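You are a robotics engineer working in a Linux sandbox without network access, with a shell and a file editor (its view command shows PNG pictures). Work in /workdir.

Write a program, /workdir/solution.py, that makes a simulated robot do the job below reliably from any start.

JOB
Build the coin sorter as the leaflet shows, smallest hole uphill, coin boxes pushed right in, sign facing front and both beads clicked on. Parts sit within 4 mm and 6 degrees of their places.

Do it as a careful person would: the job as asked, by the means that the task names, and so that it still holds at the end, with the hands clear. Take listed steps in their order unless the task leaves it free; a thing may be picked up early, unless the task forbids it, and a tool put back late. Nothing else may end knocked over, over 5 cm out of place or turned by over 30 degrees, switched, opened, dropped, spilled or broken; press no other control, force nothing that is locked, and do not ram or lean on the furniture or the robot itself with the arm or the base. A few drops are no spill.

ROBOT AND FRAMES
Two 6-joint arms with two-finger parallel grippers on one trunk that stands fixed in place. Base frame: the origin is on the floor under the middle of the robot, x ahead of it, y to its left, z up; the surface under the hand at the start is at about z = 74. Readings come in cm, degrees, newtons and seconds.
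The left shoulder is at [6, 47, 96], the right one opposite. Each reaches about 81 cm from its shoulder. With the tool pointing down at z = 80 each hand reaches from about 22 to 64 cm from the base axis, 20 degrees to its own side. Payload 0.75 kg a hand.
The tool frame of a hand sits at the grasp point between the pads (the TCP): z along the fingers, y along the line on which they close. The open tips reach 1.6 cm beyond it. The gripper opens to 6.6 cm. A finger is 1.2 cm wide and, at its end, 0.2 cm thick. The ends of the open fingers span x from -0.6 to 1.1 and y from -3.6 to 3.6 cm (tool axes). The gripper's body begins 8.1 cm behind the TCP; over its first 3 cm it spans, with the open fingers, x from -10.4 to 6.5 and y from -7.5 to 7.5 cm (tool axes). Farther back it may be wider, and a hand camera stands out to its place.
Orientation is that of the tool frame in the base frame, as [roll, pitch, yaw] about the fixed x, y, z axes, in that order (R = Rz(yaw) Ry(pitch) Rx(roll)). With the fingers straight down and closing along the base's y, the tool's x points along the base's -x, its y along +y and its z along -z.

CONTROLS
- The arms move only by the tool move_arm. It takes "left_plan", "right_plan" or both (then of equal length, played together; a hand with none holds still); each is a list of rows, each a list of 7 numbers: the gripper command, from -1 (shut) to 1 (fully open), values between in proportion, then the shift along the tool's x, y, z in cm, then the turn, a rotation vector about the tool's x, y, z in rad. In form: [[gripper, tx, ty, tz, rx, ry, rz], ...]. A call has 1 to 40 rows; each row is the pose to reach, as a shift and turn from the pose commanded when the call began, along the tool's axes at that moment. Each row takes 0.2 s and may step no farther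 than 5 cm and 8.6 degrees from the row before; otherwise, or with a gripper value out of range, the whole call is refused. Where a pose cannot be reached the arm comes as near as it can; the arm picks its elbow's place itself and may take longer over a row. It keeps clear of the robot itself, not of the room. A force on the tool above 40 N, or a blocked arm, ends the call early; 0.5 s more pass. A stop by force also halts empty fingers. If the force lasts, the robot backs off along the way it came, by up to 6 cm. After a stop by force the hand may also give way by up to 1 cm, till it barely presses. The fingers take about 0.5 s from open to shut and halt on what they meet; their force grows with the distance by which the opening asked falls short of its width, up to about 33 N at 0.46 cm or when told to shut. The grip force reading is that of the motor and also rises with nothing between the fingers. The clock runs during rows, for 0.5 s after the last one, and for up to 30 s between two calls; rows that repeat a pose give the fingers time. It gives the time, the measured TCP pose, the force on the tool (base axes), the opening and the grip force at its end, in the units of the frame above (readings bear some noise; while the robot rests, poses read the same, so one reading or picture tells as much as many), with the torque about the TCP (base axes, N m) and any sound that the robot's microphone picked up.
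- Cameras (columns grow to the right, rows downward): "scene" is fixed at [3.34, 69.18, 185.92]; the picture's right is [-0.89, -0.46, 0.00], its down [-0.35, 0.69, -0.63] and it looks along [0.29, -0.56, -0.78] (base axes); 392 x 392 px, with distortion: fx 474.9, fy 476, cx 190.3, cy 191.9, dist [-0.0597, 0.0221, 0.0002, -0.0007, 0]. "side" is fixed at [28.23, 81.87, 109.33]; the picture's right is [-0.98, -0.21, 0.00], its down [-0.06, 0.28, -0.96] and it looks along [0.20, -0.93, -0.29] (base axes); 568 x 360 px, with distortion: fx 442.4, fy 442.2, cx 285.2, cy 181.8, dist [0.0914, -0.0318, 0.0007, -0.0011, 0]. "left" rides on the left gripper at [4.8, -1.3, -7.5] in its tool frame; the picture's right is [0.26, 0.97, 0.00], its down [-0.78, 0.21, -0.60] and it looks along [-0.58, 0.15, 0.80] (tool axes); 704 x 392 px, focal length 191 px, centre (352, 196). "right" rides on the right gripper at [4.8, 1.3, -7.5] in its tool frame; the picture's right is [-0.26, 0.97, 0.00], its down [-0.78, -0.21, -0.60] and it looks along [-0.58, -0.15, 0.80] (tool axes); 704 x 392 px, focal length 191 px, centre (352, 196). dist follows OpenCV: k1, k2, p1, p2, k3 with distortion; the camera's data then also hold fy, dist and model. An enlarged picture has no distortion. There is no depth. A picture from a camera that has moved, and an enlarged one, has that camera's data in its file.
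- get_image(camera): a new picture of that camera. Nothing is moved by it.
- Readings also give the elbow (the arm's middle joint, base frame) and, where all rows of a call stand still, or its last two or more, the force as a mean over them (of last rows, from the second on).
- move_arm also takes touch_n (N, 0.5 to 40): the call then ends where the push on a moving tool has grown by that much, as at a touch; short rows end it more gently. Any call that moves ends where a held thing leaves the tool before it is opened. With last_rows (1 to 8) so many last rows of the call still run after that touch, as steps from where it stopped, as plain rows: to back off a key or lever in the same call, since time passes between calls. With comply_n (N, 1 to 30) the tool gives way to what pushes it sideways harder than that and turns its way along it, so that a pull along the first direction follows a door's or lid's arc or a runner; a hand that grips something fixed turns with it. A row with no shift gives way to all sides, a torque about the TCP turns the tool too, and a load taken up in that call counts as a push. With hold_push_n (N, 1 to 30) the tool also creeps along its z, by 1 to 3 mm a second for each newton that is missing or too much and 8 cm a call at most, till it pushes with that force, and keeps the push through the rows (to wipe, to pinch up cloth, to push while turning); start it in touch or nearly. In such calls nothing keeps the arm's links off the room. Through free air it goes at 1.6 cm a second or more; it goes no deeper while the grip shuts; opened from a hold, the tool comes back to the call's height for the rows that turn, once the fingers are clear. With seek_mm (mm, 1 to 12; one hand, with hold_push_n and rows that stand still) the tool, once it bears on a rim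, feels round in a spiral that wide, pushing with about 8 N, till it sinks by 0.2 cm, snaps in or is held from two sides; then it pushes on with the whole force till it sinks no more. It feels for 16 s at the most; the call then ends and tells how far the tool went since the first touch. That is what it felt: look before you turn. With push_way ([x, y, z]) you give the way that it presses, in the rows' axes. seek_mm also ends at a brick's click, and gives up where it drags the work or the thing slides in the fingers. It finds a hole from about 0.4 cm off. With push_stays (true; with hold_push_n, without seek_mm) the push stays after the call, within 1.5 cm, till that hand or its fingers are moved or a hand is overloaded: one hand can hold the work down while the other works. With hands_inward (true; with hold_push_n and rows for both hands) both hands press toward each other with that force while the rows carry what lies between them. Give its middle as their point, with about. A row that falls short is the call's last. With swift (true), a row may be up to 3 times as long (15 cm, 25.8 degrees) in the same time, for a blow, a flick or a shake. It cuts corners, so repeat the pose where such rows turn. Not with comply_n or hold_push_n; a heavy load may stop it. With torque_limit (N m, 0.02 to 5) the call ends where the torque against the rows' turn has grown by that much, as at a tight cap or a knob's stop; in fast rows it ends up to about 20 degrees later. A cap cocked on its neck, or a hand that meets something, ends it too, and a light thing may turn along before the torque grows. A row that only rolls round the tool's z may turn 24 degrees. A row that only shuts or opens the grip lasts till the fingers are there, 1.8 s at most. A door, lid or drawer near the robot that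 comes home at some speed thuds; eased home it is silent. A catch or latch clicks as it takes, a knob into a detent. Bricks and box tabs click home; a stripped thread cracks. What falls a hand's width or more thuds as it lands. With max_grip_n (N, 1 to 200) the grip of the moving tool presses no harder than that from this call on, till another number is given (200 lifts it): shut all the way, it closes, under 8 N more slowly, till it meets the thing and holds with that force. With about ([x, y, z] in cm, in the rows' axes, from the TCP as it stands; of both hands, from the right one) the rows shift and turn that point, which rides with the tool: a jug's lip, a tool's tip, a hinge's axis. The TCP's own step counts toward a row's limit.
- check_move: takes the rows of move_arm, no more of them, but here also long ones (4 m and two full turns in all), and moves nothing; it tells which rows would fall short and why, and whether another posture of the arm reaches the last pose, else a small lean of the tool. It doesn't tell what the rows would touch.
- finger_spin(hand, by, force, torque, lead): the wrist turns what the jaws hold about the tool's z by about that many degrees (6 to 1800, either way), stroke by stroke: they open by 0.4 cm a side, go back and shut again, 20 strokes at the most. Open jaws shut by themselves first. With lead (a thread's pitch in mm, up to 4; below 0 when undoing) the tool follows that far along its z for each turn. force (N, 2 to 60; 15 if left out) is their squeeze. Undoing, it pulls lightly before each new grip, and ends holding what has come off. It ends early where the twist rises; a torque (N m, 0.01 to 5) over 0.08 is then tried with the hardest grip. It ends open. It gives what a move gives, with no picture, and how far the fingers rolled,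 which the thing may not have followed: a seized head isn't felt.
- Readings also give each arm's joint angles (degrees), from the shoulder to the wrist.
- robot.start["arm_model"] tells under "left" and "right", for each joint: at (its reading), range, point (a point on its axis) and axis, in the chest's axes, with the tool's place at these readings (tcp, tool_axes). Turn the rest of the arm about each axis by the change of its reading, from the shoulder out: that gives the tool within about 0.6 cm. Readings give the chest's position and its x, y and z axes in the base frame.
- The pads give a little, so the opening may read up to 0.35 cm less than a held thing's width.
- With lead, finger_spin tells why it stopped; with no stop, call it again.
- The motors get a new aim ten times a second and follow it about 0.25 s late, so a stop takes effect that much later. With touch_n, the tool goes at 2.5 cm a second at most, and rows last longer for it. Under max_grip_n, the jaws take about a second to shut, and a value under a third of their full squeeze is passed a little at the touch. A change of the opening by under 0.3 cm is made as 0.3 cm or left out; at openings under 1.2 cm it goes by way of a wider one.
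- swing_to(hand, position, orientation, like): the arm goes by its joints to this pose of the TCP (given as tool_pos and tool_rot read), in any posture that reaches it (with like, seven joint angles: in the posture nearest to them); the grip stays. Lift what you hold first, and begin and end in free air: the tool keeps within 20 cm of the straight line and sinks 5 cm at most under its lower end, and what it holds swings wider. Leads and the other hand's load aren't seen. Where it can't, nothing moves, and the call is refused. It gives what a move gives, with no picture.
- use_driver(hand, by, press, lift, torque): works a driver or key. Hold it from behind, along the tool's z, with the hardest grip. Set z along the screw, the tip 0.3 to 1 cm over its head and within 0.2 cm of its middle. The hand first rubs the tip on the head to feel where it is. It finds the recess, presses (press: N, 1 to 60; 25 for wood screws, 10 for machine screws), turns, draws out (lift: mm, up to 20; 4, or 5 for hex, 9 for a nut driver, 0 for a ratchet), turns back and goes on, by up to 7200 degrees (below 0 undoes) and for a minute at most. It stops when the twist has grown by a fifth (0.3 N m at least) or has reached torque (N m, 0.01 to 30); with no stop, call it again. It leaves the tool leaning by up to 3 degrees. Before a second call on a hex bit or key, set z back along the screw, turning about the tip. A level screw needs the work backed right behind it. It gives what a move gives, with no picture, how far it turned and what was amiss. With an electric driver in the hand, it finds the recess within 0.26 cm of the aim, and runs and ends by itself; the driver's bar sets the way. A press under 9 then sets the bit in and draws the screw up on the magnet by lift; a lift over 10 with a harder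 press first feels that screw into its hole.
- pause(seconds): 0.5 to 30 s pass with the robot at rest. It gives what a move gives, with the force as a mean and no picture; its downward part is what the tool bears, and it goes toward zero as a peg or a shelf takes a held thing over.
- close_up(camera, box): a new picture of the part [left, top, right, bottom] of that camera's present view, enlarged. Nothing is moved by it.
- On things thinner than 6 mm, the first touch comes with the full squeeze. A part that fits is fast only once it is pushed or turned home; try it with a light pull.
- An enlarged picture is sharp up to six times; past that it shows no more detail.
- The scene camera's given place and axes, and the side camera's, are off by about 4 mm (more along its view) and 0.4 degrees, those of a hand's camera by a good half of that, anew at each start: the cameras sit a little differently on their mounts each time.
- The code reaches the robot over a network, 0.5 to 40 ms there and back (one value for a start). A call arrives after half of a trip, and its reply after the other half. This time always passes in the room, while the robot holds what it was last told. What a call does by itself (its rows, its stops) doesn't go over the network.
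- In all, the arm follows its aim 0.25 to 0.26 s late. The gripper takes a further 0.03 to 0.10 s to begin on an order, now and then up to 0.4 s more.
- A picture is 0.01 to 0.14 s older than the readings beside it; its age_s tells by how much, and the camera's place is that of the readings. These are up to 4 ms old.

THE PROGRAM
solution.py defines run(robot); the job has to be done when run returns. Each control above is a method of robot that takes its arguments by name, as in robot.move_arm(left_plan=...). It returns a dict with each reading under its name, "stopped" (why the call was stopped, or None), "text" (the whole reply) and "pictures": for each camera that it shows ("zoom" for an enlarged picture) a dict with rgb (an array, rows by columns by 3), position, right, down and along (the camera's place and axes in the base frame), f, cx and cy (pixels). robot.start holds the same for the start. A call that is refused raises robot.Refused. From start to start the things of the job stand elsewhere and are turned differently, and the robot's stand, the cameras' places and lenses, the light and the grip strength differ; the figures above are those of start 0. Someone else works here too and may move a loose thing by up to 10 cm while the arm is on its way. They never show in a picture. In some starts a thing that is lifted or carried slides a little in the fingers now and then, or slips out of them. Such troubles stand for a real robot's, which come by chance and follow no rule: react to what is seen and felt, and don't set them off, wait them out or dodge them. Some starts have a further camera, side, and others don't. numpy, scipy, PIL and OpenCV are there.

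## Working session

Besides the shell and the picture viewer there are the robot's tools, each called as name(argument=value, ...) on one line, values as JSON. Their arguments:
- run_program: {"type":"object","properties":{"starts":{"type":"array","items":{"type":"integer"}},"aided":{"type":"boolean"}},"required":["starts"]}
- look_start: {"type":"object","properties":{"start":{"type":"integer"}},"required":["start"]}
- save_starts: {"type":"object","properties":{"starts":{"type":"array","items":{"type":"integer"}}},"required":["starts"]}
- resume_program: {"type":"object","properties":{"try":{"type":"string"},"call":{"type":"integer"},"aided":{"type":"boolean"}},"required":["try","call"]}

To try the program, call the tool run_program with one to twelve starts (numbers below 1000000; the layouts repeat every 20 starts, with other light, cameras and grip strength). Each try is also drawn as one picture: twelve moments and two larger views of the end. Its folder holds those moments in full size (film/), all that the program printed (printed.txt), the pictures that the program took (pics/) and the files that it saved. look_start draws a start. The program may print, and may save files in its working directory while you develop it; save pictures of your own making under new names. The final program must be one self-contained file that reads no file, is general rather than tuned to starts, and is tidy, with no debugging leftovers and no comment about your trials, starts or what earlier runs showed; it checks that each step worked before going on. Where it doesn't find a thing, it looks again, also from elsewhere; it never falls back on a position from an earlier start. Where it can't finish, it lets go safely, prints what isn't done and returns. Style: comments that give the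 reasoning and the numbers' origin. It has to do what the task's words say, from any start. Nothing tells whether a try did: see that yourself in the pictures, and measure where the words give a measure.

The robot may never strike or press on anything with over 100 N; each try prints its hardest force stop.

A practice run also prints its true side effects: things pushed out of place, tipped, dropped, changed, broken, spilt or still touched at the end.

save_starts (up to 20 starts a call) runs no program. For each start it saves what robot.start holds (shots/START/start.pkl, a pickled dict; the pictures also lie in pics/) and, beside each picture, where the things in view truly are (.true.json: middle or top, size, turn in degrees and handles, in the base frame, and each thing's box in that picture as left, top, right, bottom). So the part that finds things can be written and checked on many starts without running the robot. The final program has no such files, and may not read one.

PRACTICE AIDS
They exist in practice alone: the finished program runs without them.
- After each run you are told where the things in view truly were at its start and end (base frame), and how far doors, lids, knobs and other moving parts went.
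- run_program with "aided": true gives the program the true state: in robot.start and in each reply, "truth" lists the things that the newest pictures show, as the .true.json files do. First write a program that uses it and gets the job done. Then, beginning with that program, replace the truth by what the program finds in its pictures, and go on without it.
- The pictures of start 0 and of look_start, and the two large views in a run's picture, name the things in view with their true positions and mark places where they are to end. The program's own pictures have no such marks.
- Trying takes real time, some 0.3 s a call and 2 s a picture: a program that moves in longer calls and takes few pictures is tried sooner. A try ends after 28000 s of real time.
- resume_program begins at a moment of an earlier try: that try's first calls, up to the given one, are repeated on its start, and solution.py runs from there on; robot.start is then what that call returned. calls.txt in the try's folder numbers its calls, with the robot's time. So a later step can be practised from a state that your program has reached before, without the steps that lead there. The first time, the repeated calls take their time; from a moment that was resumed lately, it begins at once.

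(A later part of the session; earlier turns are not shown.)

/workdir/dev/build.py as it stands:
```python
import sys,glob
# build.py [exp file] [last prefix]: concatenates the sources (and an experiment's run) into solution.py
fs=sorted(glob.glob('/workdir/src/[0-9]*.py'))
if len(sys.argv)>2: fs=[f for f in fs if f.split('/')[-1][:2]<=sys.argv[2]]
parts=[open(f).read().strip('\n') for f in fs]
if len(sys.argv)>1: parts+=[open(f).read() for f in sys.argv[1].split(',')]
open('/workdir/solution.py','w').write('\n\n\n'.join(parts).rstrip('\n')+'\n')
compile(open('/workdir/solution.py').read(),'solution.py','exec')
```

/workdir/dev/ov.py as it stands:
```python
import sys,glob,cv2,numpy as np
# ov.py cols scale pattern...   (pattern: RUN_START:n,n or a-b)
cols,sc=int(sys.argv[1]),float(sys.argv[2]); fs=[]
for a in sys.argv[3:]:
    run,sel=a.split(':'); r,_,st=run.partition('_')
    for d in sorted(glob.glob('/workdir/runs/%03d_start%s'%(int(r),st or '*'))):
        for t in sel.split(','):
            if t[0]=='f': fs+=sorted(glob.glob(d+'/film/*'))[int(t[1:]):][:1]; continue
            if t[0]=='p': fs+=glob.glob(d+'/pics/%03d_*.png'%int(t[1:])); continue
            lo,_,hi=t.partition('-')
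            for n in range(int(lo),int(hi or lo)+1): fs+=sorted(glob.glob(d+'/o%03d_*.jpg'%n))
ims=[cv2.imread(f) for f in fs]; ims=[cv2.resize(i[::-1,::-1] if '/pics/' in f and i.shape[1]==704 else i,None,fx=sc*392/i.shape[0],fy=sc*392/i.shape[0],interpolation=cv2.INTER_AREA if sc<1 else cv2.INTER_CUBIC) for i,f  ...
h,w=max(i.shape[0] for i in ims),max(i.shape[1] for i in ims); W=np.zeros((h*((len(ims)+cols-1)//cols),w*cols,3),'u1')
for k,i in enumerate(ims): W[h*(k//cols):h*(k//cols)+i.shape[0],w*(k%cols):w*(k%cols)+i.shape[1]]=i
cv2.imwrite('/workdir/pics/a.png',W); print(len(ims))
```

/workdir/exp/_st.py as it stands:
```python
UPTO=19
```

```bash
cd /workdir && cat dev/b.sh dev/p.sh dev/s.py; cat exp/hooks.py; cat exp/e5*.py; grep -n "red box" runs/042_start19/log.txt | head -40
```

```text
#!/bin/bash
# b.sh EXP UPTO [RUNDIR CALL]
cd /workdir; echo "UPTO=$2" > exp/_st.py
if [ -n "$3" ]; then d=$(ls -d runs/$3*); python3 - $d $4 >> exp/_st.py <<'PY'
import sys,json,glob
d,n=sys.argv[1],int(sys.argv[2]); st=d.split('_')[1]
print('STATE=',repr(json.load(open(d+'/state%04d.json'%n)))); print('START0=',repr(json.load(open(sorted(glob.glob('runs/*_%s/start.json'%st))[-1]))))
PY
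fi
python3 dev/build.py exp/hooks.py,exp/_st.py,exp/$1.py 85
#!/bin/bash
grep -v -e '#.* bearing' -e '#.* locate' -e lifted -e '#.* work' -e "#.* search" -e "#.* check" -e '^opening' -e '^pushed' /workdir/runs/$1*/log.txt | cut -c1-${2:-170}
import sys,glob,re,numpy as np
# s.py RUN...: one line per try: legs with number of attempts, big in-hand moves, doubtful bearings, sounds, troubles
for pat in sys.argv[1:]:
  for d in sorted(glob.glob('/workdir/runs/%s*'%pat)):
    try: L=open(d+'/log.txt').read().split('\n')
    except Exception: continue
    out=[]; cur=None; last=''
    for l in L:
        if l.startswith('=='):
            w=l.split(); k=w.index('lean') if 'lean' in w else 3; cur=[''.join(x[:3] for x in w[1:k-1])+w[k-1][0].upper(),0,[]]; out.append(cur)
        elif cur is None: cur=['start',0,[]]; out.append(cur)
        if l.startswith('settled'): cur[1]+=1
        m=re.search(r'#(\d+) search.*pads\[([^\]]*)\]',l)
        if m:
            v=np.array(m.group(2).split(),float)
            if np.hypot(v[0],v[2])>.5 or abs(v[4])>3: cur[2].append('slide#%s(%.1f,%.1f,%.0f)'%(m.group(1),v[0],v[2],v[4]))
        if 'doubtful' in l: cur[2].append('dbt'+l.split()[0])
        if 'TEXT' in l and 'snap' not in l: cur[2].append(l.strip()[5:90])
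        if l.startswith(('TROUBLE','Mishap')): cur[2].append('!!'+l[8:100])
        if l.startswith(('The coin','Not done')): cur[2].append(l[:40])
        if l.startswith('-- check'): last=l[14:]
    print(d.split('/')[-1],'['+last+']',' '.join(c[0]+('x%d'%c[1] if c[1]>1 else '')+(str(c[2]).replace("'",'').replace('"','') if c[2] else '') for c in out if c[1]>1 or c[2] or c is out[-1]))
import pickle,time,os
np.set_printoptions(precision=2,suppress=True,linewidth=200)
import builtins
LOG=open('log.txt','w',buffering=1)
def print(*a):
    builtins.print(*a,file=LOG)
    if not(isinstance(a[0],str) and a[0][:2] in('  ','--')) and 'DBG' not in a[-1:].__repr__(): builtins.print(*a)
def overlay(view,drawn,counted,text=''):
    view.render(drawn); im=view.rgb.copy()
    for fr in counted:
        e=view.edge_points(fr,6)
        if not len(e.points): continue
        px=view.pixel_of(apply(fr.world(),e.points)); pl,q=view.edge_candidates(e,3)
        hit=np.max(q*np.exp(-.5*((pl-np.sum(px*e.normal,1)[:,None])/1.2)**2),1)
        for p,h in zip(px,hit): cv2.circle(im,tuple(np.rint(p*16).astype(int)),14,(0,255,0) if h>.3 else (255,0,255),-1,cv2.LINE_AA,4)
    im=im[::-1,::-1].copy(); cv2.putText(im,text,(4,16),0,.55,(0,0,0),3); cv2.putText(im,text,(4,16),0,.55,(255,255,0)); return im
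COUNT=[0]; PICKEY={}
def tw(t): return np.array2string(np.array(t)*[1,1,1,1/DEG,1/DEG,1/DEG],precision=2,suppress_small=True,max_line_width=200).replace('  ',' ')
def _report(self,what,fit):
    d=fit.departure().reshape(-1,6)
    print('  #%d %s %.2f/%d'%(COUNT[0],what,*fit.agreement()),*['%s%s'%(f.name[:7],tw(t)) for f,t in zip(fit.free,d) if not(what.startswith(('work','check','inspect')) and isinstance(f,Part) and f.name not in what or f.name=='stand-in')],*['%s %.2f/%d'%(f.name,*fit.agreement([f])) for f in dict.fromkeys(k[0].frame for k in fit.support) if isinstance(f,Part) and (f in fit.free and not (what.startswith(('work','check')) and f.name not in what) or f.parent in fit.free and f.parent.name=='pads')])
    for k,s in enumerate(fit.sights): cv2.imwrite('o%03d_%d.jpg'%(COUNT[0],k),overlay(*s,'#%d %s %.2f'%(COUNT[0],what,fit.agreement()[0]))[...,::-1],[1,85])
    if not what.startswith('bearing'): pickle.dump(dict(what=what,views=[(PICKEY.get(id(v.rgb)),v.camera.world(),[(f.name,f.world()) for f in d],[f.name for f in c]) for v,d,c in fit.sights]),open('fit%03d.pkl'%COUNT[0],'wb'))
    COUNT[0]+=1
Scene.report=_report
def dbg(*a): builtins.print(*a,file=LOG)
class Counting:
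    def __init__(s,robot,n=0): s.__dict__.update(r=robot,n=n,start=robot.start,Refused=robot.Refused,last=None)
    def __getattr__(s,name):
        f=getattr(s.r,name)
        def call(**k):
            s.__dict__['n']+=1; rep=f(**k); s.__dict__['last']=rep if 'clock' in rep else s.last
            for pic in rep.get('pictures',{}).values(): PICKEY[id(pic['rgb'])]=int(pic['rgb'][::7,::7].astype(int).sum())
            if 'heard' in rep['text'] or 'sound' in rep['text'] or 'click' in rep['text'] or rep.get('stopped'): print('   TEXT',s.n,[l for l in rep['text'].split('\n') if not l.startswith(('left','right','chest','clock','stops'))])
            return rep
        return call
def state_of(S):
    fr=S.things()+[f for a in S.arms for f in (a.hand,a.pads,a.camera)]
    return dict(frames=[(fr.index(f.parent) if f.parent else None,f.local.tolist()) for f in fr],
      arms=[dict(sightings=[[x.tolist() for x in s] for s in a.sightings],weights=a.weights.tolist(),aim=a.aim.tolist(),aim_q=a.aim_q.tolist(),trail=a.trail.tolist(),heading=a.heading.tolist(),grip=a.grip,held=S.parts.index(a.held) if a.held else None) for a in S.arms],n=S.left.robot.n,count=COUNT[0],spots=[(fr.index(p.spot.support),p.spot.local.tolist(),p.spot.engage,p.spot.way,p.spot.aside) for p in S.parts],)
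def checkpoint(S):
    import json; n=S.left.robot.n; json.dump(state_of(S),open('state%04d.json'%n,'w')); print('-- checkpoint',n,'clock %.0f cpu %.0f'%(S.left.robot.last['clock'],time.process_time()))
def restore(cls,robot):
    st=STATE; R=Counting(robot,st['n']); now=robot.start
    first=dict(START0); first['pictures']={k:dict(v,rgb=np.zeros((392,704,3),'u1')) for k,v in first['pictures'].items()}; R.__dict__['start']=first
    S=cls(R); fr=S.things()+[f for a in S.arms for f in (a.hand,a.pads,a.camera)]
    for f,(p,l) in zip(fr,st['frames']): f.parent=None if p is None else fr[p]; f.local=np.array(l)
    for a,d in zip(S.arms,st['arms']):
        a.sightings=[tuple(np.array(x) for x in s) for s in d['sightings']]; a.grip=d['grip']; a.held=None if d['held'] is None else S.parts[d['held']]
        for k in ('weights','aim','aim_q','trail','heading'): setattr(a,k,np.array(d[k]))
        a.read(now)
    for p,(i,l,e,w,*a) in zip(S.parts,st['spots']): p.spot=Spot(fr[i],np.array(l),e,w,*a); p.done=same_place(p.spot,p.home)
    COUNT[0]=st['count']; R.__dict__['last']=now; return S
def begin(cls,robot):
    if 'STATE' in globals(): return restore(cls,robot),True
    import json
    keep={k:v for k,v in robot.start.items() if k not in('pictures','text','truth')}
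    keep['pictures']={k:{a:b for a,b in v.items() if a!='rgb'} for k,v in robot.start['pictures'].items() if k in('left','right')}
    json.dump(keep,open('start.json','w'),default=lambda x:np.asarray(x).tolist())
    return cls(Counting(robot)),False
_follow=Arm.follow
MOVES=open('moves.txt','w',buffering=1)
def follow(self,path,learn=0.0):
    q0,trail,h0=self.q,self.trail,self.heading
    _follow(self,path,learn)
    MOVES.write(repr([self.name,self.robot.n,learn,self.held.name if self.held else '',len(path)]+[np.round(x,4).tolist() for x in (q0/DEG,path[-1]/DEG,self.q/DEG,self.aim_q/DEG,h0,self.heading,trail/DEG,self.friction_and_sag(path[-1])[0]/DEG,self.friction_and_sag(path[-1])[1]/DEG)])+'\n')
Arm.follow=follow
def run(robot):
    S,resumed=begin(Worker,robot)
    try:
        try:
            if not resumed:
                S.survey(); checkpoint(S); S.prepare(); checkpoint(S)
            S.assemble()
        except Trouble as e: print('TROUBLE',e)
        S.finish()
    except Exception:
        import traceback; t=traceback.format_exc(); dbg(t); print('TROUBLE crash',t.strip().split('\n')[-1])
18:  #10 stock red box 0.75/1612 left ha[ 0.49 0.01 0.32 -0.12 -1.14 -0.03] red box[ 0.  -0.08 -0.  -1.  -0.02 -0.48] red box 0.75/256
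19:   mark red box 0.83 53
582:== red box left lean 40 [-5.5  0.   1.7] to [0.25 7.8  0.  ]
584:  #347 locate red box 0.77/344 left ha[ 0.  -0.02 0.01 0.07 -0.02 0.2 ] red box[ 0.06 -0.05 -0.  -0.41 -0.42 -0.11] red box 0.84/172
586:  #349 locate red box 0.83/274 left ha[-0.  -0.01 -0.02 -0.14 0.14 0.03] red box[-0.02 0.04 -0.02 1.01 0.55 0.11] red box 0.84/175
591:  #351 search red box 0.83/713 left ha[-0.05 0.21 -0.22 -0.25 0.09 -0.07] pads[-0.2 -0.01 0.16 -0.57 -1.41 0.12] red box 0.85/383
592:  #352 work red box 0.86/1740 left ha[-0.01 -0.  -0.05 -0.09 0.13 -0.04] pads[-0.01 -0.01 0.02 -0.61 -0.06 0.16] red box 0.85/363
594:  #354 work red box 0.88/1702 left ha[ 0.02 0.01 -0.02 0.06 0.13 0.03] pads[ 0.01 -0.01 0.  -0.81 -0.11 0.11] red box 0.85/424
598:  #356 work red box 0.88/1730 left ha[ 0.  0.  -0.01 -0.18 0.14 -0.16] pads[ 0.  -0.01 -0.  -0.68 0.  0.18] red box 0.88/399
602:  #358 work red box 0.85/1818 left ha[ 0.03 -0.01 -0.  -0.07 -0.1  0.04] pads[ 0.01 -0.02 -0.03 -0.7  0.13 0.07] red box 0.83/355
606:  #360 work red box 0.84/1747 left ha[ 0.02 -0.05 0.02 -0.09 -0.02 -0.01] pads[ 0.01 -0.01 -0.02 -0.75 0.14 -0.22] red box 0.81/302
610:  #362 work red box 0.83/1742 left ha[ 0.04 -0.02 0.06 0.11 -0.11 -0.05] pads[-0.01 -0.01 0.01 -1.  -0.21 -0.24] red box 0.70/228
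613:  #364 search red box 0.68/608 left ha[ 0.01 -0.06 0.02 0.15 -0.1  0. ] pads[-0.01 -0.  0.04 -0.93 -0.39 0.01] red box 0.61/184
614:  #365 work red box 0.80/1710 left ha[ 0.  0.03 0.  0.23 -0.06 -0.01] pads[ 0.01 -0.  -0.01 -0.89 0.08 -0.08] red box 0.60/190
619:  #369 check red box 0.68/2226 left ha[-0.02 0.07 0.06 0.21 0.05 0.1 ] red box[ 0.08 -0.06 -0.01 -0.72 -0.36 -0.86] red box 0.60/306
620:  #370 elsewhere red box 0.57/306 red box[-0.07 -0.02 -0.03 -0.58 0.72 0.09] red box 0.57/306
```

```bash
cd /workdir && grep -n -i "mishap\|==\|checkpoint" runs/042_start16/log.txt | cut -c1-170 | tail -50
```

```text
154:-- checkpoint 213 clock 410 cpu 81
155:== rib 4 left lean 45 [0.  0.  6.4] to [0.  5.2 0. ]
179:-- checkpoint 253 clock 481 cpu 90
180:== rib 4 right lean 45 [0.  0.  6.4] to [ 0.  -5.2  0. ]
204:-- checkpoint 289 clock 548 cpu 97
205:== rib 3 left lean 55 [-1.2   0.    7.32] to [0. 0. 0.]
229:-- checkpoint 326 clock 616 cpu 105
230:== rib 2 left lean 55 [0.   0.   8.24] to [0.  5.2 0. ]
254:-- checkpoint 361 clock 679 cpu 112
255:== rib 1 left lean 45 [0.   0.   9.15] to [ 0.  10.4  0. ]
279:-- checkpoint 390 clock 725 cpu 120
280:== ramp right lean 20 [0.   0.9  0.45] to [0.   1.78 9.09]
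304:-- checkpoint 424 clock 786 cpu 127
305:== back rail right lean 35 [0.   0.   3.05] to [2.9  0.   7.92]
331:-- checkpoint 454 clock 835 cpu 136
332:== front rail right lean 20 [ 0.   -7.8   1.67] to [-2.9   0.    7.92]
358:-- checkpoint 487 clock 893 cpu 145
359:== slot block left lean 35 [0.  0.  1.3] to [ 0.   10.6  13.14]
383:-- checkpoint 525 clock 957 cpu 154
384:== green box left lean 40 [-5.5  0.   1.7] to [0.25 7.8  0.  ]
425:-- checkpoint 573 clock 1033 cpu 169
426:== green box right lean 40 [-5.5  0.   1.7] to [ 0.25 -2.6   0.  ]
464:-- checkpoint 627 clock 1121 cpu 179
465:== blue box left lean 40 [-5.5  0.   1.7] to [0.25 7.8  0.  ]
503:-- checkpoint 679 clock 1208 cpu 191
504:== blue box right lean 40 [-5.5  0.   1.7] to [ 0.25 -7.8   0.  ]
542:-- checkpoint 729 clock 1294 cpu 200
543:== yellow box left lean 40 [-5.5  0.   1.7] to [0.25 2.6  0.  ]
583:-- checkpoint 778 clock 1380 cpu 213
584:== red box left lean 35 [-5.5  0.   1.7] to [0.25 7.8  0.  ]
609:Mishap: the board is not where it was.
646:-- checkpoint 849 clock 1496 cpu 238
647:== left post right lean 45 [ 0.   0.  15.5] to [6.9 7.5 0. ]
703:-- checkpoint 988 clock 1746 cpu 276
704:== right post right lean 45 [ 0.   0.  15.5] to [ 6.9 -7.5  0. ]
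737:-- checkpoint 1058 clock 1856 cpu 300
738:== sign right lean 50 [ 0.  -2.   2.8] to [ 6.9   0.   13.78]
864:Mishap: the sign does not go in.
913:-- checkpoint 1530 clock 2470 cpu 453
914:== right bead left lean 50 [0.  0.  1.1] to [ 0.   11.8  15.54]
943:-- checkpoint 1584 clock 2589 cpu 488
944:== right bead right lean 50 [0.  0.  1.1] to [ 6.9 -7.5 18.7]
990:-- checkpoint 1664 clock 2727 cpu 511
991:== left bead left lean 50 [0.  0.  1.1] to [ 6.9  7.5 18.7]
1021:Mishap: the left bead does not go right in.
1048:Mishap: the left arm cannot reach.
1050:Mishap: the left arm cannot reach.
1052:Mishap: the left arm cannot reach.
1054:Mishap: the left arm cannot reach.
1056:Mishap: the left arm cannot reach.
```

```bash
cd /workdir && sed -n 582,625p runs/042_start19/log.txt | cut -c1-220; python3 dev/ov.py 3 0.7 042_start19:365,366,367,368,369
```

```text
== red box left lean 40 [-5.5  0.   1.7] to [0.25 7.8  0.  ]
  #346 bearing 0.76/350 left ha[ 0.03 0.09 0.  0.27 0.15 -0.14] left tr[ 0.  -0.  0.  0.  -0.  0.01]
  #347 locate red box 0.77/344 left ha[ 0.  -0.02 0.01 0.07 -0.02 0.2 ] red box[ 0.06 -0.05 -0.  -0.41 -0.42 -0.11] red box 0.84/172
  #348 bearing 0.79/278 left ha[-0.02 -0.08 0.  -0.73 -0.03 0.73] left tr[-0.  0.01 -0.  -0.  0.  0. ]
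  #349 locate red box 0.83/274 left ha[-0.  -0.01 -0.02 -0.14 0.14 0.03] red box[-0.02 0.04 -0.02 1.01 0.55 0.11] red box 0.84/175
pinch miss [-0.15  0.01 -0.  ]
opening 1.74
stations [array([-12.73, -24.53,  23.26]), array([-46.76,  -2.36,  16.85])]
  #350 bearing 0.84/1050 right h[-0.07 0.  -0.04 0.14 0.34 0.02] board[-0.01 -0.02 -0.  0.  -0.  0.09]
  #351 search red box 0.83/713 left ha[-0.05 0.21 -0.22 -0.25 0.09 -0.07] pads[-0.2 -0.01 0.16 -0.57 -1.41 0.12] red box 0.85/383
  #352 work red box 0.86/1740 left ha[-0.01 -0.  -0.05 -0.09 0.13 -0.04] pads[-0.01 -0.01 0.02 -0.61 -0.06 0.16] red box 0.85/363
  #353 bearing 0.87/1068 right h[-0.02 -0.  -0.03 -0.03 -0.06 0.01] board[-0.01 0.01 -0.  -0.  -0.  -0.06]
  #354 work red box 0.88/1702 left ha[ 0.02 0.01 -0.02 0.06 0.13 0.03] pads[ 0.01 -0.01 0.  -0.81 -0.11 0.11] red box 0.85/424
settled -0.037769522387694474 -0.006635680355892267 -0.023774489124292194
 in 8.85 [ 0.12 -0.04  0.12]
  #355 bearing 0.87/1098 right h[ 0.  -0.  -0.01 -0.01 -0.01 0.02] board[ 0.01 0.03 -0.  -0.  -0.  0.08]
  #356 work red box 0.88/1730 left ha[ 0.  0.  -0.01 -0.18 0.14 -0.16] pads[ 0.  -0.01 -0.  -0.68 0.  0.18] red box 0.88/399
 in 7.59 [ 0.09  0.06 -0.07]
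 in 6.32 [-0.01  0.12  0.04]
  #357 bearing 0.85/1124 right h[ 0.  -0.01 -0.  -0.03 0.03 0.03] board[-0.03 0.04 -0.  -0.  -0.  0.02]
  #358 work red box 0.85/1818 left ha[ 0.03 -0.01 -0.  -0.07 -0.1  0.04] pads[ 0.01 -0.02 -0.03 -0.7  0.13 0.07] red box 0.83/355
 in 5.06 [-0.01  0.03 -0.01]
 in 3.79 [-0.01 -0.1  -0.08]
  #359 bearing 0.87/1136 right h[-0.  -0.  0.  -0.04 0.01 0.02] board[-0.02 -0.01 -0.  -0.  -0.  -0.05]
  #360 work red box 0.84/1747 left ha[ 0.02 -0.05 0.02 -0.09 -0.02 -0.01] pads[ 0.01 -0.01 -0.02 -0.75 0.14 -0.22] red box 0.81/302
 in 2.53 [ 0.01 -0.    0.08]
 in 1.26 [-0.03 -0.12  0.03]
  #361 bearing 0.85/1138 right h[-0.01 0.  -0.02 -0.01 -0.04 0. ] board[ 0.02 0.  -0.  -0.  -0.  -0.04]
  #362 work red box 0.83/1742 left ha[ 0.04 -0.02 0.06 0.11 -0.11 -0.05] pads[-0.01 -0.01 0.01 -1.  -0.21 -0.24] red box 0.70/228
 in 0.0 [-0.05  0.06  0.02]
  #363 bearing 0.85/1095 right h[ 0.  -0.  0.02 -0.06 0.06 0.04] board[-0.04 -0.02 0.  0.  -0.  0.06]
  #364 search red box 0.68/608 left ha[ 0.01 -0.06 0.02 0.15 -0.1  0. ] pads[-0.01 -0.  0.04 -0.93 -0.39 0.01] red box 0.61/184
  #365 work red box 0.80/1710 left ha[ 0.  0.03 0.  0.23 -0.06 -0.01] pads[ 0.01 -0.  -0.01 -0.89 0.08 -0.08] red box 0.60/190
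seen [ 0.15 -0.08 0.08 -0.15 -0.48 -0.5 ]
  #366 bearing doubtful 0.57/1285 right h[-0.06 0.03 0.01 0.14 0.06 -0.14] board[ 0.03 -0.42 -0.  0.  0.  0.17]
  #367 bearing 0.57/1267 right h[-0.03 0.  -0.04 0.18 0.14 -0.1 ] board[ 0.04 -0.55 -0.  0.  0.  0.19]
  #368 bearing 0.61/981 left ha[ 0.04 -0.28 -0.02 0.52 0.34 -0.26] board[ 0.01 0.03 -0.  0.  -0.  -0.02]
  #369 check red box 0.68/2226 left ha[-0.02 0.07 0.06 0.21 0.05 0.1 ] red box[ 0.08 -0.06 -0.01 -0.72 -0.36 -0.86] red box 0.60/306
  #370 elsewhere red box 0.57/306 red box[-0.07 -0.02 -0.03 -0.58 0.72 0.09] red box 0.57/306
left at [ 0.07 -0.02 -0.02 -0.72 -0.35 -0.86] 0.6009714852297737
-- checkpoint 846 clock 1432 cpu 213
== left post right lean 45 [ 0.   0.  15.5] to [6.9 7.5 0. ]
  #371 bearing 0.85/354 right h[ 0.15 -0.36 -0.02 0.91 0.08 -0.43] right t[-0.  0.01 0.  -0.  0.  0.03]
  #372 locate left post 0.86/356 right h[ 0.1 -0.08 -0.03 -0.2 -0.28 0.05] left po[-0.01 -0.  -0.01 0.18 -0.49 -0. ] left post 0.95/138Traceback (most recent call last):
  File "/workdir/dev/ov.py", line 13, in <module>
    h,w=max(i.shape[0] for i in ims),max(i.shape[1] for i in ims); W=np.zeros((h*((len(ims)+cols-1)//cols),w*cols,3),'u1')
        ~~~^^^^^^^^^^^^^^^^^^^^^^^^^
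ValueError: max() iterable argument is empty
```

```bash
cd /workdir && sed -n 584,646p runs/042_start16/log.txt | cut -c1-200; sed -n 991,1070p runs/042_start16/log.txt | cut -c1-200
```

```text
== red box left lean 35 [-5.5  0.   1.7] to [0.25 7.8  0.  ]
  #350 bearing 0.74/338 left ha[ 0.05 -0.02 0.15 0.26 -0.39 0.28] left tr[-0.  0.  0.  -0.  0.  0.01]
  #351 locate red box 0.78/341 left ha[ 0.  0.02 0.01 -0.05 -0.06 -0.22] red box[ 0.13 0.06 -0.03 -0.17 -0.67 0.23] red box 0.81/175
  #352 bearing 0.79/298 left ha[-0.01 -0.02 -0.02 -1.02 0.37 0.69] left tr[ 0.  0.  -0.  -0.  -0.  -0.01]
  #353 locate red box 0.83/289 left ha[-0.  0.  -0.04 -0.02 0.08 -0.18] red box[-0.02 0.06 0.01 0.79 0.43 0.32] red box 0.81/180
pinch miss [0.13 0.06 0.03]
opening 1.73
stations [array([-12.7 , -24.34,  23.3 ]), array([-46.61,  -2.27,  16.95])]
  #354 bearing 0.74/1050 right h[-0.18 0.27 -0.25 1.05 1.25 -0.41] board[ 0.07 -0.05 -0.  0.  0.  0.24]
  #355 search red box 0.79/567 left ha[ 0.27 -0.18 0.03 0.46 -0.53 -0.5 ] pads[-0.09 0.01 0.07 -0.04 0.16 0.35] red box 0.83/337
  #356 work red box 0.80/1637 left ha[-0.02 -0.06 -0.04 -0.27 0.1 -0.07] pads[ 0.01 0.01 -0.02 0.11 -0.08 0.4 ] red box 0.83/347
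  #357 bearing 0.80/1085 right h[-0.01 -0.  -0.05 0.09 -0.08 -0.03] board[ 0.03 0.07 -0.  -0.  0.  0.1 ]
  #358 work red box 0.82/1610 left ha[-0.03 -0.06 -0.04 0.03 0.06 -0.08] pads[-0.  0.01 0.01 0.04 -0.07 0.34] red box 0.84/373
settled 0.03931873172380708 0.027524450013321666 0.014406568222097299
 in 8.85 [0.14 0.02 0.07]
  #359 bearing 0.81/1098 right h[-0.01 0.  -0.02 -0.01 0.04 0.01] board[ 0.02 -0.01 -0.  0.  -0.  0.05]
  #360 work red box 0.83/1627 left ha[-0.  -0.1 -0.04 -0.14 0.11 -0.08] pads[ 0.  0.01 -0.  0.18 0.09 0.19] red box 0.84/381
 in 7.59 [ 0.02  0.03 -0.11]
 in 6.32 [ 0.02 -0.1  -0.17]
  #361 bearing 0.68/1145 right h[ 0.05 -0.03 -0.01 -0.19 -0.23 0.15] board[-0.04 0.36 -0.  -0.  -0.  -0.22]
  #362 work red box 0.81/1657 left ha[-0.06 0.13 -0.17 -0.01 0.64 0.1 ] pads[-0.02 0.02 0.03 -0.55 -0.04 0.16] red box 0.83/331
 in 5.06 [0.05 0.01 0.08]
 in 3.79 [-0.06  0.08 -0.07]
  #363 bearing doubtful 0.68/1152 right h[ 0.07 -0.03 0.11 -0.52 -0.28 0.31] board[-0.16 0.14 0.  -0.  -0.  -0.28]
  #364 bearing 0.68/1152 right h[ 0.07 -0.03 0.11 -0.52 -0.28 0.31] board[-0.16 0.14 0.  -0.  -0.  -0.28]
Mishap: the board is not where it was.
  #365 find board 0.80/558 board[ 0.09 -0.04 -0.  -0.  -0.  0.08] right h[-0.05 0.01 -0.19 -0.34 0.41 0.12]
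stations [array([-12.7 , -24.34,  23.3 ]), array([-46.61,  -2.29,  16.95])]
  #366 bearing 0.74/1065 right h[-0.01 -0.27 -0.  -0.8 -0.18 0.38] board[-0.1  0.04 -0.  -0.  -0.  -0.24]
  #367 search red box 0.80/615 left ha[-0.18 -0.11 -0.03 -0.54 0.3  0.21] pads[ 0.04 0.01 -0.09 -0.53 0.09 -0.19] red box 0.80/374
  #368 work red box 0.80/1692 left ha[ 0.04 0.07 0.04 0.08 -0.28 0.06] pads[-0.01 0.01 0.01 -0.55 -0.01 0.01] red box 0.82/372
  #369 bearing 0.77/1074 right h[ 0.02 -0.01 0.02 0.  0.01 0.01] board[-0.03 0.04 0.  -0.  0.  0.04]
  #370 work red box 0.81/1630 left ha[ 0.09 0.03 -0.05 0.21 0.  0.1 ] pads[-0.03 0.01 0.07 -0.59 -0.26 0.17] red box 0.85/376
settled -0.029046218510867396 -0.048065389603223166 -0.05900226665116881
 in 8.85 [ 0.05  0.12 -0.18]
  #371 bearing 0.79/1096 right h[-0.01 0.  -0.01 -0.02 -0.09 0.02] board[ 0.01 0.  -0.  -0.  0.  0.08]
  #372 work red box 0.83/1630 left ha[ 0.  -0.06 -0.04 -0.26 0.2 -0.13] pads[-0.  0.01 0.01 -0.48 -0.02 0.07] red box 0.87/369
 in 7.59 [-0.03  0.1  -0.05]
 in 6.32 [-0.02  0.1   0.02]
  #373 bearing 0.79/1113 right h[ 0.  0.  0.  0.03 0.02 -0.01] board[0.02 0.01 0.  0.  0.  0.02]
  #374 work red box 0.82/1685 left ha[ 0.01 -0.01 -0.03 -0.18 0.17 -0.13] pads[ 0.  0.01 -0.01 -0.48 0.05 0.07] red box 0.85/340
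 in 5.06 [ 0.03 -0.04  0.07]
 in 3.79 [0.02 0.09 0.01]
  #375 bearing 0.82/1155 right h[ 0.  0.  -0.01 0.05 -0.05 -0.03] board[ 0.03 0.02 -0.  -0.  0.  0.01]
  #376 work red box 0.81/1662 left ha[-0.  -0.03 0.04 -0.18 0.16 -0.09] pads[ 0.01 0.01 -0.02 -0.45 0.11 -0.14] red box 0.79/275
 in 2.53 [ 0.01 -0.06  0.02]
 in 1.26 [-0.02  0.01  0.06]
  #377 bearing 0.82/1128 right h[ 0.01 -0.  0.01 0.04 0.08 -0.02] board[-0.  0.01 0.  0.  0.  -0. ]
  #378 search red box 0.66/521 left ha[-0.03 0.24 0.33 0.97 -0.95 0.19] pads[ 0.13 -0.06 -0.17 -0.99 0.2 -0.65] red box 0.64/212
  #379 work red box 0.79/1669 left ha[-0.  0.02 0.03 0.05 -0.13 0.04] pads[ 0.03 -0.06 -0.02 -1.05 0.03 -0.38] red box 0.63/212
 in 0.0 [ 0.03 -0.14  0.01]
  #380 bearing 0.79/1067 right h[-0.01 0.01 -0.01 0.2  0.15 -0.13] board[ 0.07 -0.08 -0.  0.  0.  0. ]
  #381 search red box 0.64/540 left ha[-0.01 -0.14 0.02 -0.66 -0.01 -0.34] pads[-0.18 0.03 0.25 -0.42 -0.78 -0.14] red box 0.58/135
  #382 search red box 0.64/532 left ha[-0.  -0.01 -0.  -0.09 0.06 -0.03] pads[-0.02 0.04 0.05 -0.37 -0.21 -0.16] red box 0.57/130
  #383 work red box 0.78/1589 left ha[ 0.01 0.04 -0.  0.24 -0.24 0. ] pads[-0.02 0.05 0.05 -0.38 -0.12 -0.23] red box 0.61/125
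seen [ 0.44 -0.05 -0.02 -0.32 -1.23 -0.04]
  #384 bearing 0.62/1283 right h[-0.05 0.04 0.02 0.17 -0.03 -0.15] board[ 0.07 -0.41 -0.  0.  0.  0.19]
  #385 bearing doubtful 0.60/899 left ha[ 0.01 -0.27 -0.01 0.05 0.37 -0.05] board[ 0.  0.03 -0.  -0.  -0.  -0.03]
  #386 bearing 0.60/898 left ha[-0.02 -0.03 -0.02 0.06 0.68 -0.03] board[-0.02 0.27 -0.  0.  -0.  -0.11]
  #387 check red box 0.70/2166 left ha[-0.02 0.04 0.09 0.26 0.03 -0.02] red box[ 0.04 -0.02 -0.06 -0.27 -0.06 -0.08] red box 0.65/299
  #388 elsewhere red box 0.65/314 red box[-0.01 -0.01 -0.04 -0.48 0.34 0.04] red box 0.65/314
left at [ 0.04 -0.01 -0.06 -0.27 -0.06 -0.08] 0.6543327248330886
-- checkpoint 849 clock 1496 cpu 238
== left bead left lean 50 [0.  0.  1.1] to [ 6.9  7.5 18.7]
  #614 bearing doubtful 0.59/392 left ha[ 0.04 -0.29 -0.01 -1.06 0.1  0.05] left tr[ 0.  0.01 0.  -0.  0.  -0.04]
  #615 bearing 0.59/392 left ha[ 0.03 -0.03 -0.01 -0.58 0.1  0.48] left tr[ 0.09 0.07 0.  -0.  0.  -0.68]
  #616 locate left bead 0.63/391 left ha[ 0.02 0.13 -0.07 0.25 0.02 -0.02] left be[-0.01 0.11 -0.05 0.05 0.36 0.07] left bead 0.87/49
  #617 bearing 0.60/312 left ha[ 0.14 0.08 -0.03 -0.27 -0.13 -0.15] left tr[ 0.01 -0.01 0.  -0.  0.  -0.01]
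  #618 locate left bead 0.67/298 left ha[ 0.02 0.09 -0.05 0.11 0.04 -0.02] left be[-0.04 0.08 -0.08 0.25 0.14 0.1 ] left bead 0.86/45
pinch miss [ 0.   -0.02 -0.  ]
opening 1.66
stations [array([-10.76, -20.17,  19.44]), array([-37.95,  -2.09,  23.08])]
  #619 bearing 0.75/286 right h[ 0.31 0.02 -0.51 0.02 -0.07 -0.05] board[ 0.02 0.03 -0.  -0.  0.  0.01]
  #620 bearing 0.89/261 right h[-0.55 0.19 -1.32 -0.68 1.25 0.47] board[ 0.02 -0.01 -0.  -0.  -0.  0. ]
  #621 search left bead 0.75/465 left ha[ 0.2  0.04 -0.34 -1.16 1.09 -0.08] pads[-0.04 0.04 0.55 -0.07 -3.3  0.07] left bead 0.61/130
  #622 work left bead 0.80/1483 left ha[-0.03 -0.1 -0.09 -0.36 0.02 0.03] pads[-0.01 0.03 0.04 -0.16 0.67 0.16] left bead 0.66/132
  #623 bearing 0.79/320 right h[-0.02 -0.  -0.03 -0.02 -0.01 -0. ] board[ 0.02 0.01 -0.  -0.  -0.  -0.16]
  #624 bearing 0.69/210 right h[ 0.08 -0.1 -0.05 -0.26 -0.07 0.27] board[-0.02 0.05 -0.  -0.  -0.  0.06]
  #625 search left bead 0.74/483 left ha[-0.06 0.14 -0.12 -0.25 0.24 -0.12] pads[ 0.08 0.06 0.24 -0.3  0.55 0.37] left bead 0.60/157
  #626 search left bead 0.74/484 left ha[ 0.  -0.  -0.  -0.01 -0.  -0. ] pads[ 0.  0.07 0.  -0.27 -0.12 0.38] left bead 0.60/155
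  #627 work left bead 0.80/1515 left ha[-0.1  0.02 0.07 -0.03 0.14 -0.18] pads[ 0.04 0.07 -0.07 -0.22 -0.34 0.33] left bead 0.64/156
settled [ 0.   -0.01  0.09]
 in 0.3 [ 0.04 -0.06  0.22]
 in 0.0 [ 0.16 -0.16  0.52]
  #628 bearing 0.68/213 right h[0.03 0.  0.09 0.02 0.05 0. ] board[-0.03 -0.1  0.  0.  -0.  0.11]
  #629 bearing 0.83/319 right h[-0.3 -0.11 -0.28 -0.3  0.56 -0.18] board[-0.02 0.03 -0.  -0.  -0.  -0.18]
  #630 search left bead 0.77/470 left ha[ 0.14 -0.07 -0.02 0.55 0.27 -0.04] pads[-0.  0.05 0.05 -0.13 0.34 0.09] left bead 0.64/158
  #631 work left bead 0.81/1555 left ha[ 0.01 0.04 -0.  0.08 -0.56 0.34] pads[-0.01 0.06 0.01 -0.17 0.32 0.15] left bead 0.66/159
  #632 bearing 0.82/322 right h[-0.02 -0.01 -0.04 -0.02 -0.01 0.07] board[ 0.05 0.08 -0.  -0.  -0.  0.21]
  #633 bearing 0.73/210 right h[-0.03 -0.02 0.07 0.04 -0.14 -0.16] board[-0.02 -0.02 0.  0.  0.  -0.1 ]
  #634 search left bead 0.79/432 left ha[ 0.01 -0.09 -0.05 0.04 -0.27 0.16] pads[-0.01 0.07 -0.02 -0.15 -0.52 0.15] left bead 0.66/159
  #635 work left bead 0.80/1595 left ha[-0.04 -0.02 0.02 -0.03 0.08 -0.02] pads[-0.  0.07 0.  -0.14 0.01 0.14] left bead 0.66/158
seen [ 0.38 -0.24 0.44 -0.48 -1.24 -0.55]
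Mishap: the left bead does not go right in.
  #636 find board 0.74/685 board[ 0.41 0.57 -0.  -0.  0.  -1.04] right h[ 0.05 -0.01 0.11 -1.1 -0.91 0.33]
stations [array([-10.76, -20.17,  19.44]), array([-37.95,  -2.09,  23.08])]
  #637 bearing 0.66/174 right h[-0.08 -0.32 -0.24 0.06 -0.5  0.67] board[-0.07 0.05 -0.  -0.  -0.  0.16]
  #638 bearing 0.90/270 right h[-0.16 0.33 -0.32 -0.36 -0.24 0.3 ] board[ 0.03 -0.08 -0.  0.  -0.  0.21]
  #639 search left bead 0.73/482 left ha[-0.12 0.9  0.38 0.4 -1.13 1.03] pads[-0.28 0.07 -0.37 0.09 -1.57 -0.04] left bead 0.66/140
  #640 work left bead 0.80/1406 left ha[-0.03 0.08 0.12 0.51 0.67 -0.14] pads[ 0.03 0.06 -0.07 0.06 -0.39 -0.03] left bead 0.71/141
  #641 bearing 0.86/271 right h[-0.02 0.  -0.04 -0.01 -0.01 0.03] board[ 0.07 0.01 -0.  -0.  -0.  0.1 ]
  #642 bearing 0.68/213 right h[-0.07 -0.05 -0.18 0.01 0.2  0.05] board[-0.02 0.02 -0.  0.  -0.  0.02]
  #643 search left bead 0.74/498 left ha[-0.1  0.02 -0.17 -0.27 1.3 -0.55] pads[0.26 0.07 0.33 0.07 0.17 0.03] left bead 0.52/154
  #644 search left bead 0.75/492 left ha[-0.01 0.01 0.01 0.03 0.09 -0.03] pads[ 0.01 0.07 -0.01 0.12 -0.09 -0.02] left bead 0.53/153
  #645 work left bead 0.79/1549 left ha[ 0.07 -0.03 -0.11 -0.23 -0.42 0.15] pads[-0.04 0.05 0.07 -0.04 0.42 0.14] left bead 0.51/155
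settled [-0.02 -0.01  0.04]
 in 0.3 [ 0.01 -0.04  0.23]
 in 0.0 [ 0.13 -0.15  0.51]
  #646 bearing doubtful 0.55/219 right h[ 0.  -0.  0.02 0.02 0.09 -0.03] board[-0.03 -0.07 0.  0.  -0.  -0.23]
  #647 bearing 0.58/227 right h[ 0.07 -0.  0.12 0.08 0.07 -0.04] board[ 0.11 -0.22 0.  0.  0.  0.64]
  #648 bearing 0.77/312 right h[-0.56 -0.05 -0.23 -0.14 1.06 -0.11] board[-0.12 0.01 -0.  -0.  -0.  -0.06]
  #649 search left bead 0.75/438 left ha[ 0.15 -0.04 -0.12 -0.57 -0.11 -0.28] pads[-0.12 0.08 0.26 0.07 0.04 -0.02] left bead 0.55/159
  #650 search left bead 0.76/440 left ha[ 0.01 -0.01 -0.02 -0.06 -0.02 -0.01] pads[-0.01 0.08 0.01 0.13 0.01 -0.1 ] left bead 0.56/158
  #651 work left bead 0.80/1548 left ha[-0.04 0.08 0.07 0.27 -0.14 0.1 ] pads[ 0.13 0.05 -0.11 0.  0.19 0.09] left bead 0.52/162
  #652 bearing doubtful 0.57/389 right h[ 0.06 0.01 0.12 -0.05 0.18 -0.01] board[-0.17 -0.11 0.  0.  -0.  0.01]
  #653 bearing 0.58/394 right h[ 0.02 -0.  0.02 -0.03 0.13 0.03] board[ 0.04 0.7  0.  -0.  -0.  0.12]
  #654 bearing 0.62/231 right h[-0.23 0.27 0.43 0.06 -0.51 -0.22] board[ 0.03 -0.21 0.  0.  0.  -0.11]
  #655 search left bead 0.71/432 left ha[ 0.39 0.6 -0.14 -1.23 0.18 -1.5 ] pads[ -0.54  0.05 -0.46  0.18 -19.71 -0.06] left bead 0.40/151
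  #656 search left bead 0.72/431 left ha[ 0.  -0.03 -0.02 -0.36 0.1 -0.13] pads[ 0.09 0.1 -0.1 -0.09 -8.9  0.14] left bead 0.40/142
  #657 work left bead 0.66/1960 left ha[-0.11 0.1  0.01 0.12 0.09 0.49] pads[ 0.01 0.08 -0.18 0.08 -0.33 -0.08] left bead 0.39/148
Mishap: the left arm cannot reach.
  #658 find board 0.75/697 board[-0.1 -0.04 0.  -0.  0.  -1.19] right h[ 0.06 -0.  0.19 -0.36 -0.17 0.04]
Mishap: the left arm cannot reach.
  #659 find board 0.73/701 board[ 0.04 -0.  0.  -0.  0.  -0.04] right h[ 0.02 0.  0.07 -0.06 -0.09 0.02]
Mishap: the left arm cannot reach.
  #660 find board 0.74/697 board[-0.03 0.06 0.  -0.  -0.  -0.07] right h[ 0.  -0.  0.01 -0.22 -0.07 0.07]
Mishap: the left arm cannot reach.
  #661 find board 0.74/693 board[-0.03 0.02 0.  -0.  0.  0.02] right h[ 0.01 -0.  0.04 -0.03 -0.01 0.01]
Mishap: the left arm cannot reach.
TROUBLE the left bead could not be brought to its place
stations [array([-12.04, -22.92,  15.18]), array([-40.16,  -9.5 ,  16.15])]
  #662 bearing doubtful 0.57/240 right h[ 0.18 0.67 -0.19 0.81 -0.03 0.07] left tr[ 0.03 -0.  -0.  0.  0.  0.1 ]
  #663 bearing 0.64/237 right h[ 0.13 0.07 0.02 -0.63 -0.99 0.37] left tr[ 0.4  0.21 0.  -0.  0.  -0.03]
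  #664 bearing 0.69/418 right h[-0.01 0.96 0.04 -0.06 0.06 0.05] left tr[ 0.01 -0.03 0.  0.  0.  0.15]
  #665 search left bead 0.64/437 left ha[-0.1  0.28 0.33 0.54 -0.69 0.31] pads[ 0.  -0.08 -0.75  0.32 -19.04 -0.39] left bead 0.78/162
  #666 work left bead 0.65/1609 left ha[ 0.01 0.03 -0.01 0.07 0.  -0. ] pads[ 0.02 -0.05 0.06 0.07 -1.  -0.06] left bead 0.82/162
  #667 bearing 0.61/429 right h[ 0.04 0.  0.03 -0.03 -0.02 0.03] left tr[-0.01 -0.  0.  -0.  0.  -0.04]
  #668 bearing doubtful 0.58/177 right h[ 0.08 0.09 0.1 -0.17 0.25 -0.14] left tr[ 0.03 -0.01 0.  0.  0.  -0.01]
  #669 bearing 0.58/177 right h[ 0.08 0.09 0.1 -0.17 0.25 -0.14] left tr[ 0.03 -0.01 0.  0.  0.  -0.01]
  #670 search left bead 0.66/392 left ha[ 0.24 0.29 0.17 -0.18 -0.77 0.25] pads[ 0.05 -0.05 -0.  0.04 3.28 -0.18] left bead 0.66/179
  #671 work left bead 0.61/1552 left ha[-0.04 -0.02 -0.01 -0.03 0.54 0.01] pads[ 0.  -0.04 0.04 0.14 -0.4 -0.16] left bead 0.68/182
  #672 bearing doubtful 0.58/170 right h[ 0.  0.01 0.  0.  -0.  -0.01] left tr[ 0.03 -0.01 0.  0.  0.  -0.01]
  #673 bearing 0.57/170 right h[ 0.  0.  0.  0.01 0.  -0.01] left tr[ 0.04 -0.02 0.  0.  0.  -0.03]
```

```bash
cd /workdir && cat dev/ov.py; ls runs/042_start19 | head -20; ls runs/042_start19 | wc -l; ls runs/042_start19/o36*
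```

```text
import sys,glob,cv2,numpy as np
# ov.py cols scale pattern...   (pattern: RUN_START:n,n or a-b)
cols,sc=int(sys.argv[1]),float(sys.argv[2]); fs=[]
for a in sys.argv[3:]:
    run,sel=a.split(':'); r,_,st=run.partition('_')
    for d in sorted(glob.glob('/workdir/runs/%03d_start%s'%(int(r),st or '*'))):
        for t in sel.split(','):
            if t[0]=='f': fs+=sorted(glob.glob(d+'/film/*'))[int(t[1:]):][:1]; continue
            if t[0]=='p': fs+=glob.glob(d+'/pics/%03d_*.png'%int(t[1:])); continue
            lo,_,hi=t.partition('-')
            for n in range(int(lo),int(hi or lo)+1): fs+=sorted(glob.glob(d+'/o%03d_*.jpg'%n))
ims=[cv2.imread(f) for f in fs]; ims=[cv2.resize(i[::-1,::-1] if '/pics/' in f and i.shape[1]==704 else i,None,fx=sc*392/i.shape[0],fy=sc*392/i.shape[0],interpolation=cv2.INTER_AREA if sc<1 else cv2.INTER_CUBIC) for i,f in zip(ims,fs)]
h,w=max(i.shape[0] for i in ims),max(i.shape[1] for i in ims); W=np.zeros((h*((len(ims)+cols-1)//cols),w*cols,3),'u1')
for k,i in enumerate(ims): W[h*(k//cols):h*(k//cols)+i.shape[0],w*(k%cols):w*(k%cols)+i.shape[1]]=i
cv2.imwrite('/workdir/pics/a.png',W); print(len(ims))
calls.txt
film
film.png
fit000.pkl
fit001.pkl
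fit002.pkl
fit003.pkl
fit004.pkl
fit005.pkl
fit006.pkl
fit007.pkl
fit008.pkl
fit009.pkl
fit010.pkl
fit011.pkl
fit012.pkl
fit014.pkl
fit016.pkl
fit017.pkl
fit018.pkl
1047
runs/042_start19/o360_0.jpg
runs/042_start19/o360_1.jpg
runs/042_start19/o361_0.jpg
runs/042_start19/o362_0.jpg
runs/042_start19/o362_1.jpg
runs/042_start19/o363_0.jpg
runs/042_start19/o364_0.jpg
runs/042_start19/o364_1.jpg
runs/042_start19/o365_0.jpg
runs/042_start19/o365_1.jpg
runs/042_start19/o366_0.jpg
runs/042_start19/o367_0.jpg
runs/042_start19/o368_0.jpg
runs/042_start19/o369_0.jpg
runs/042_start19/o369_1.jpg
```

```bash
cd /workdir && python3 dev/ov.py 2 1.2 042_19:365,369 && cp pics/a.png pics/b.png && python3 dev/ov.py 2 1.2 042_16:383,387
```

```text
4
4
```

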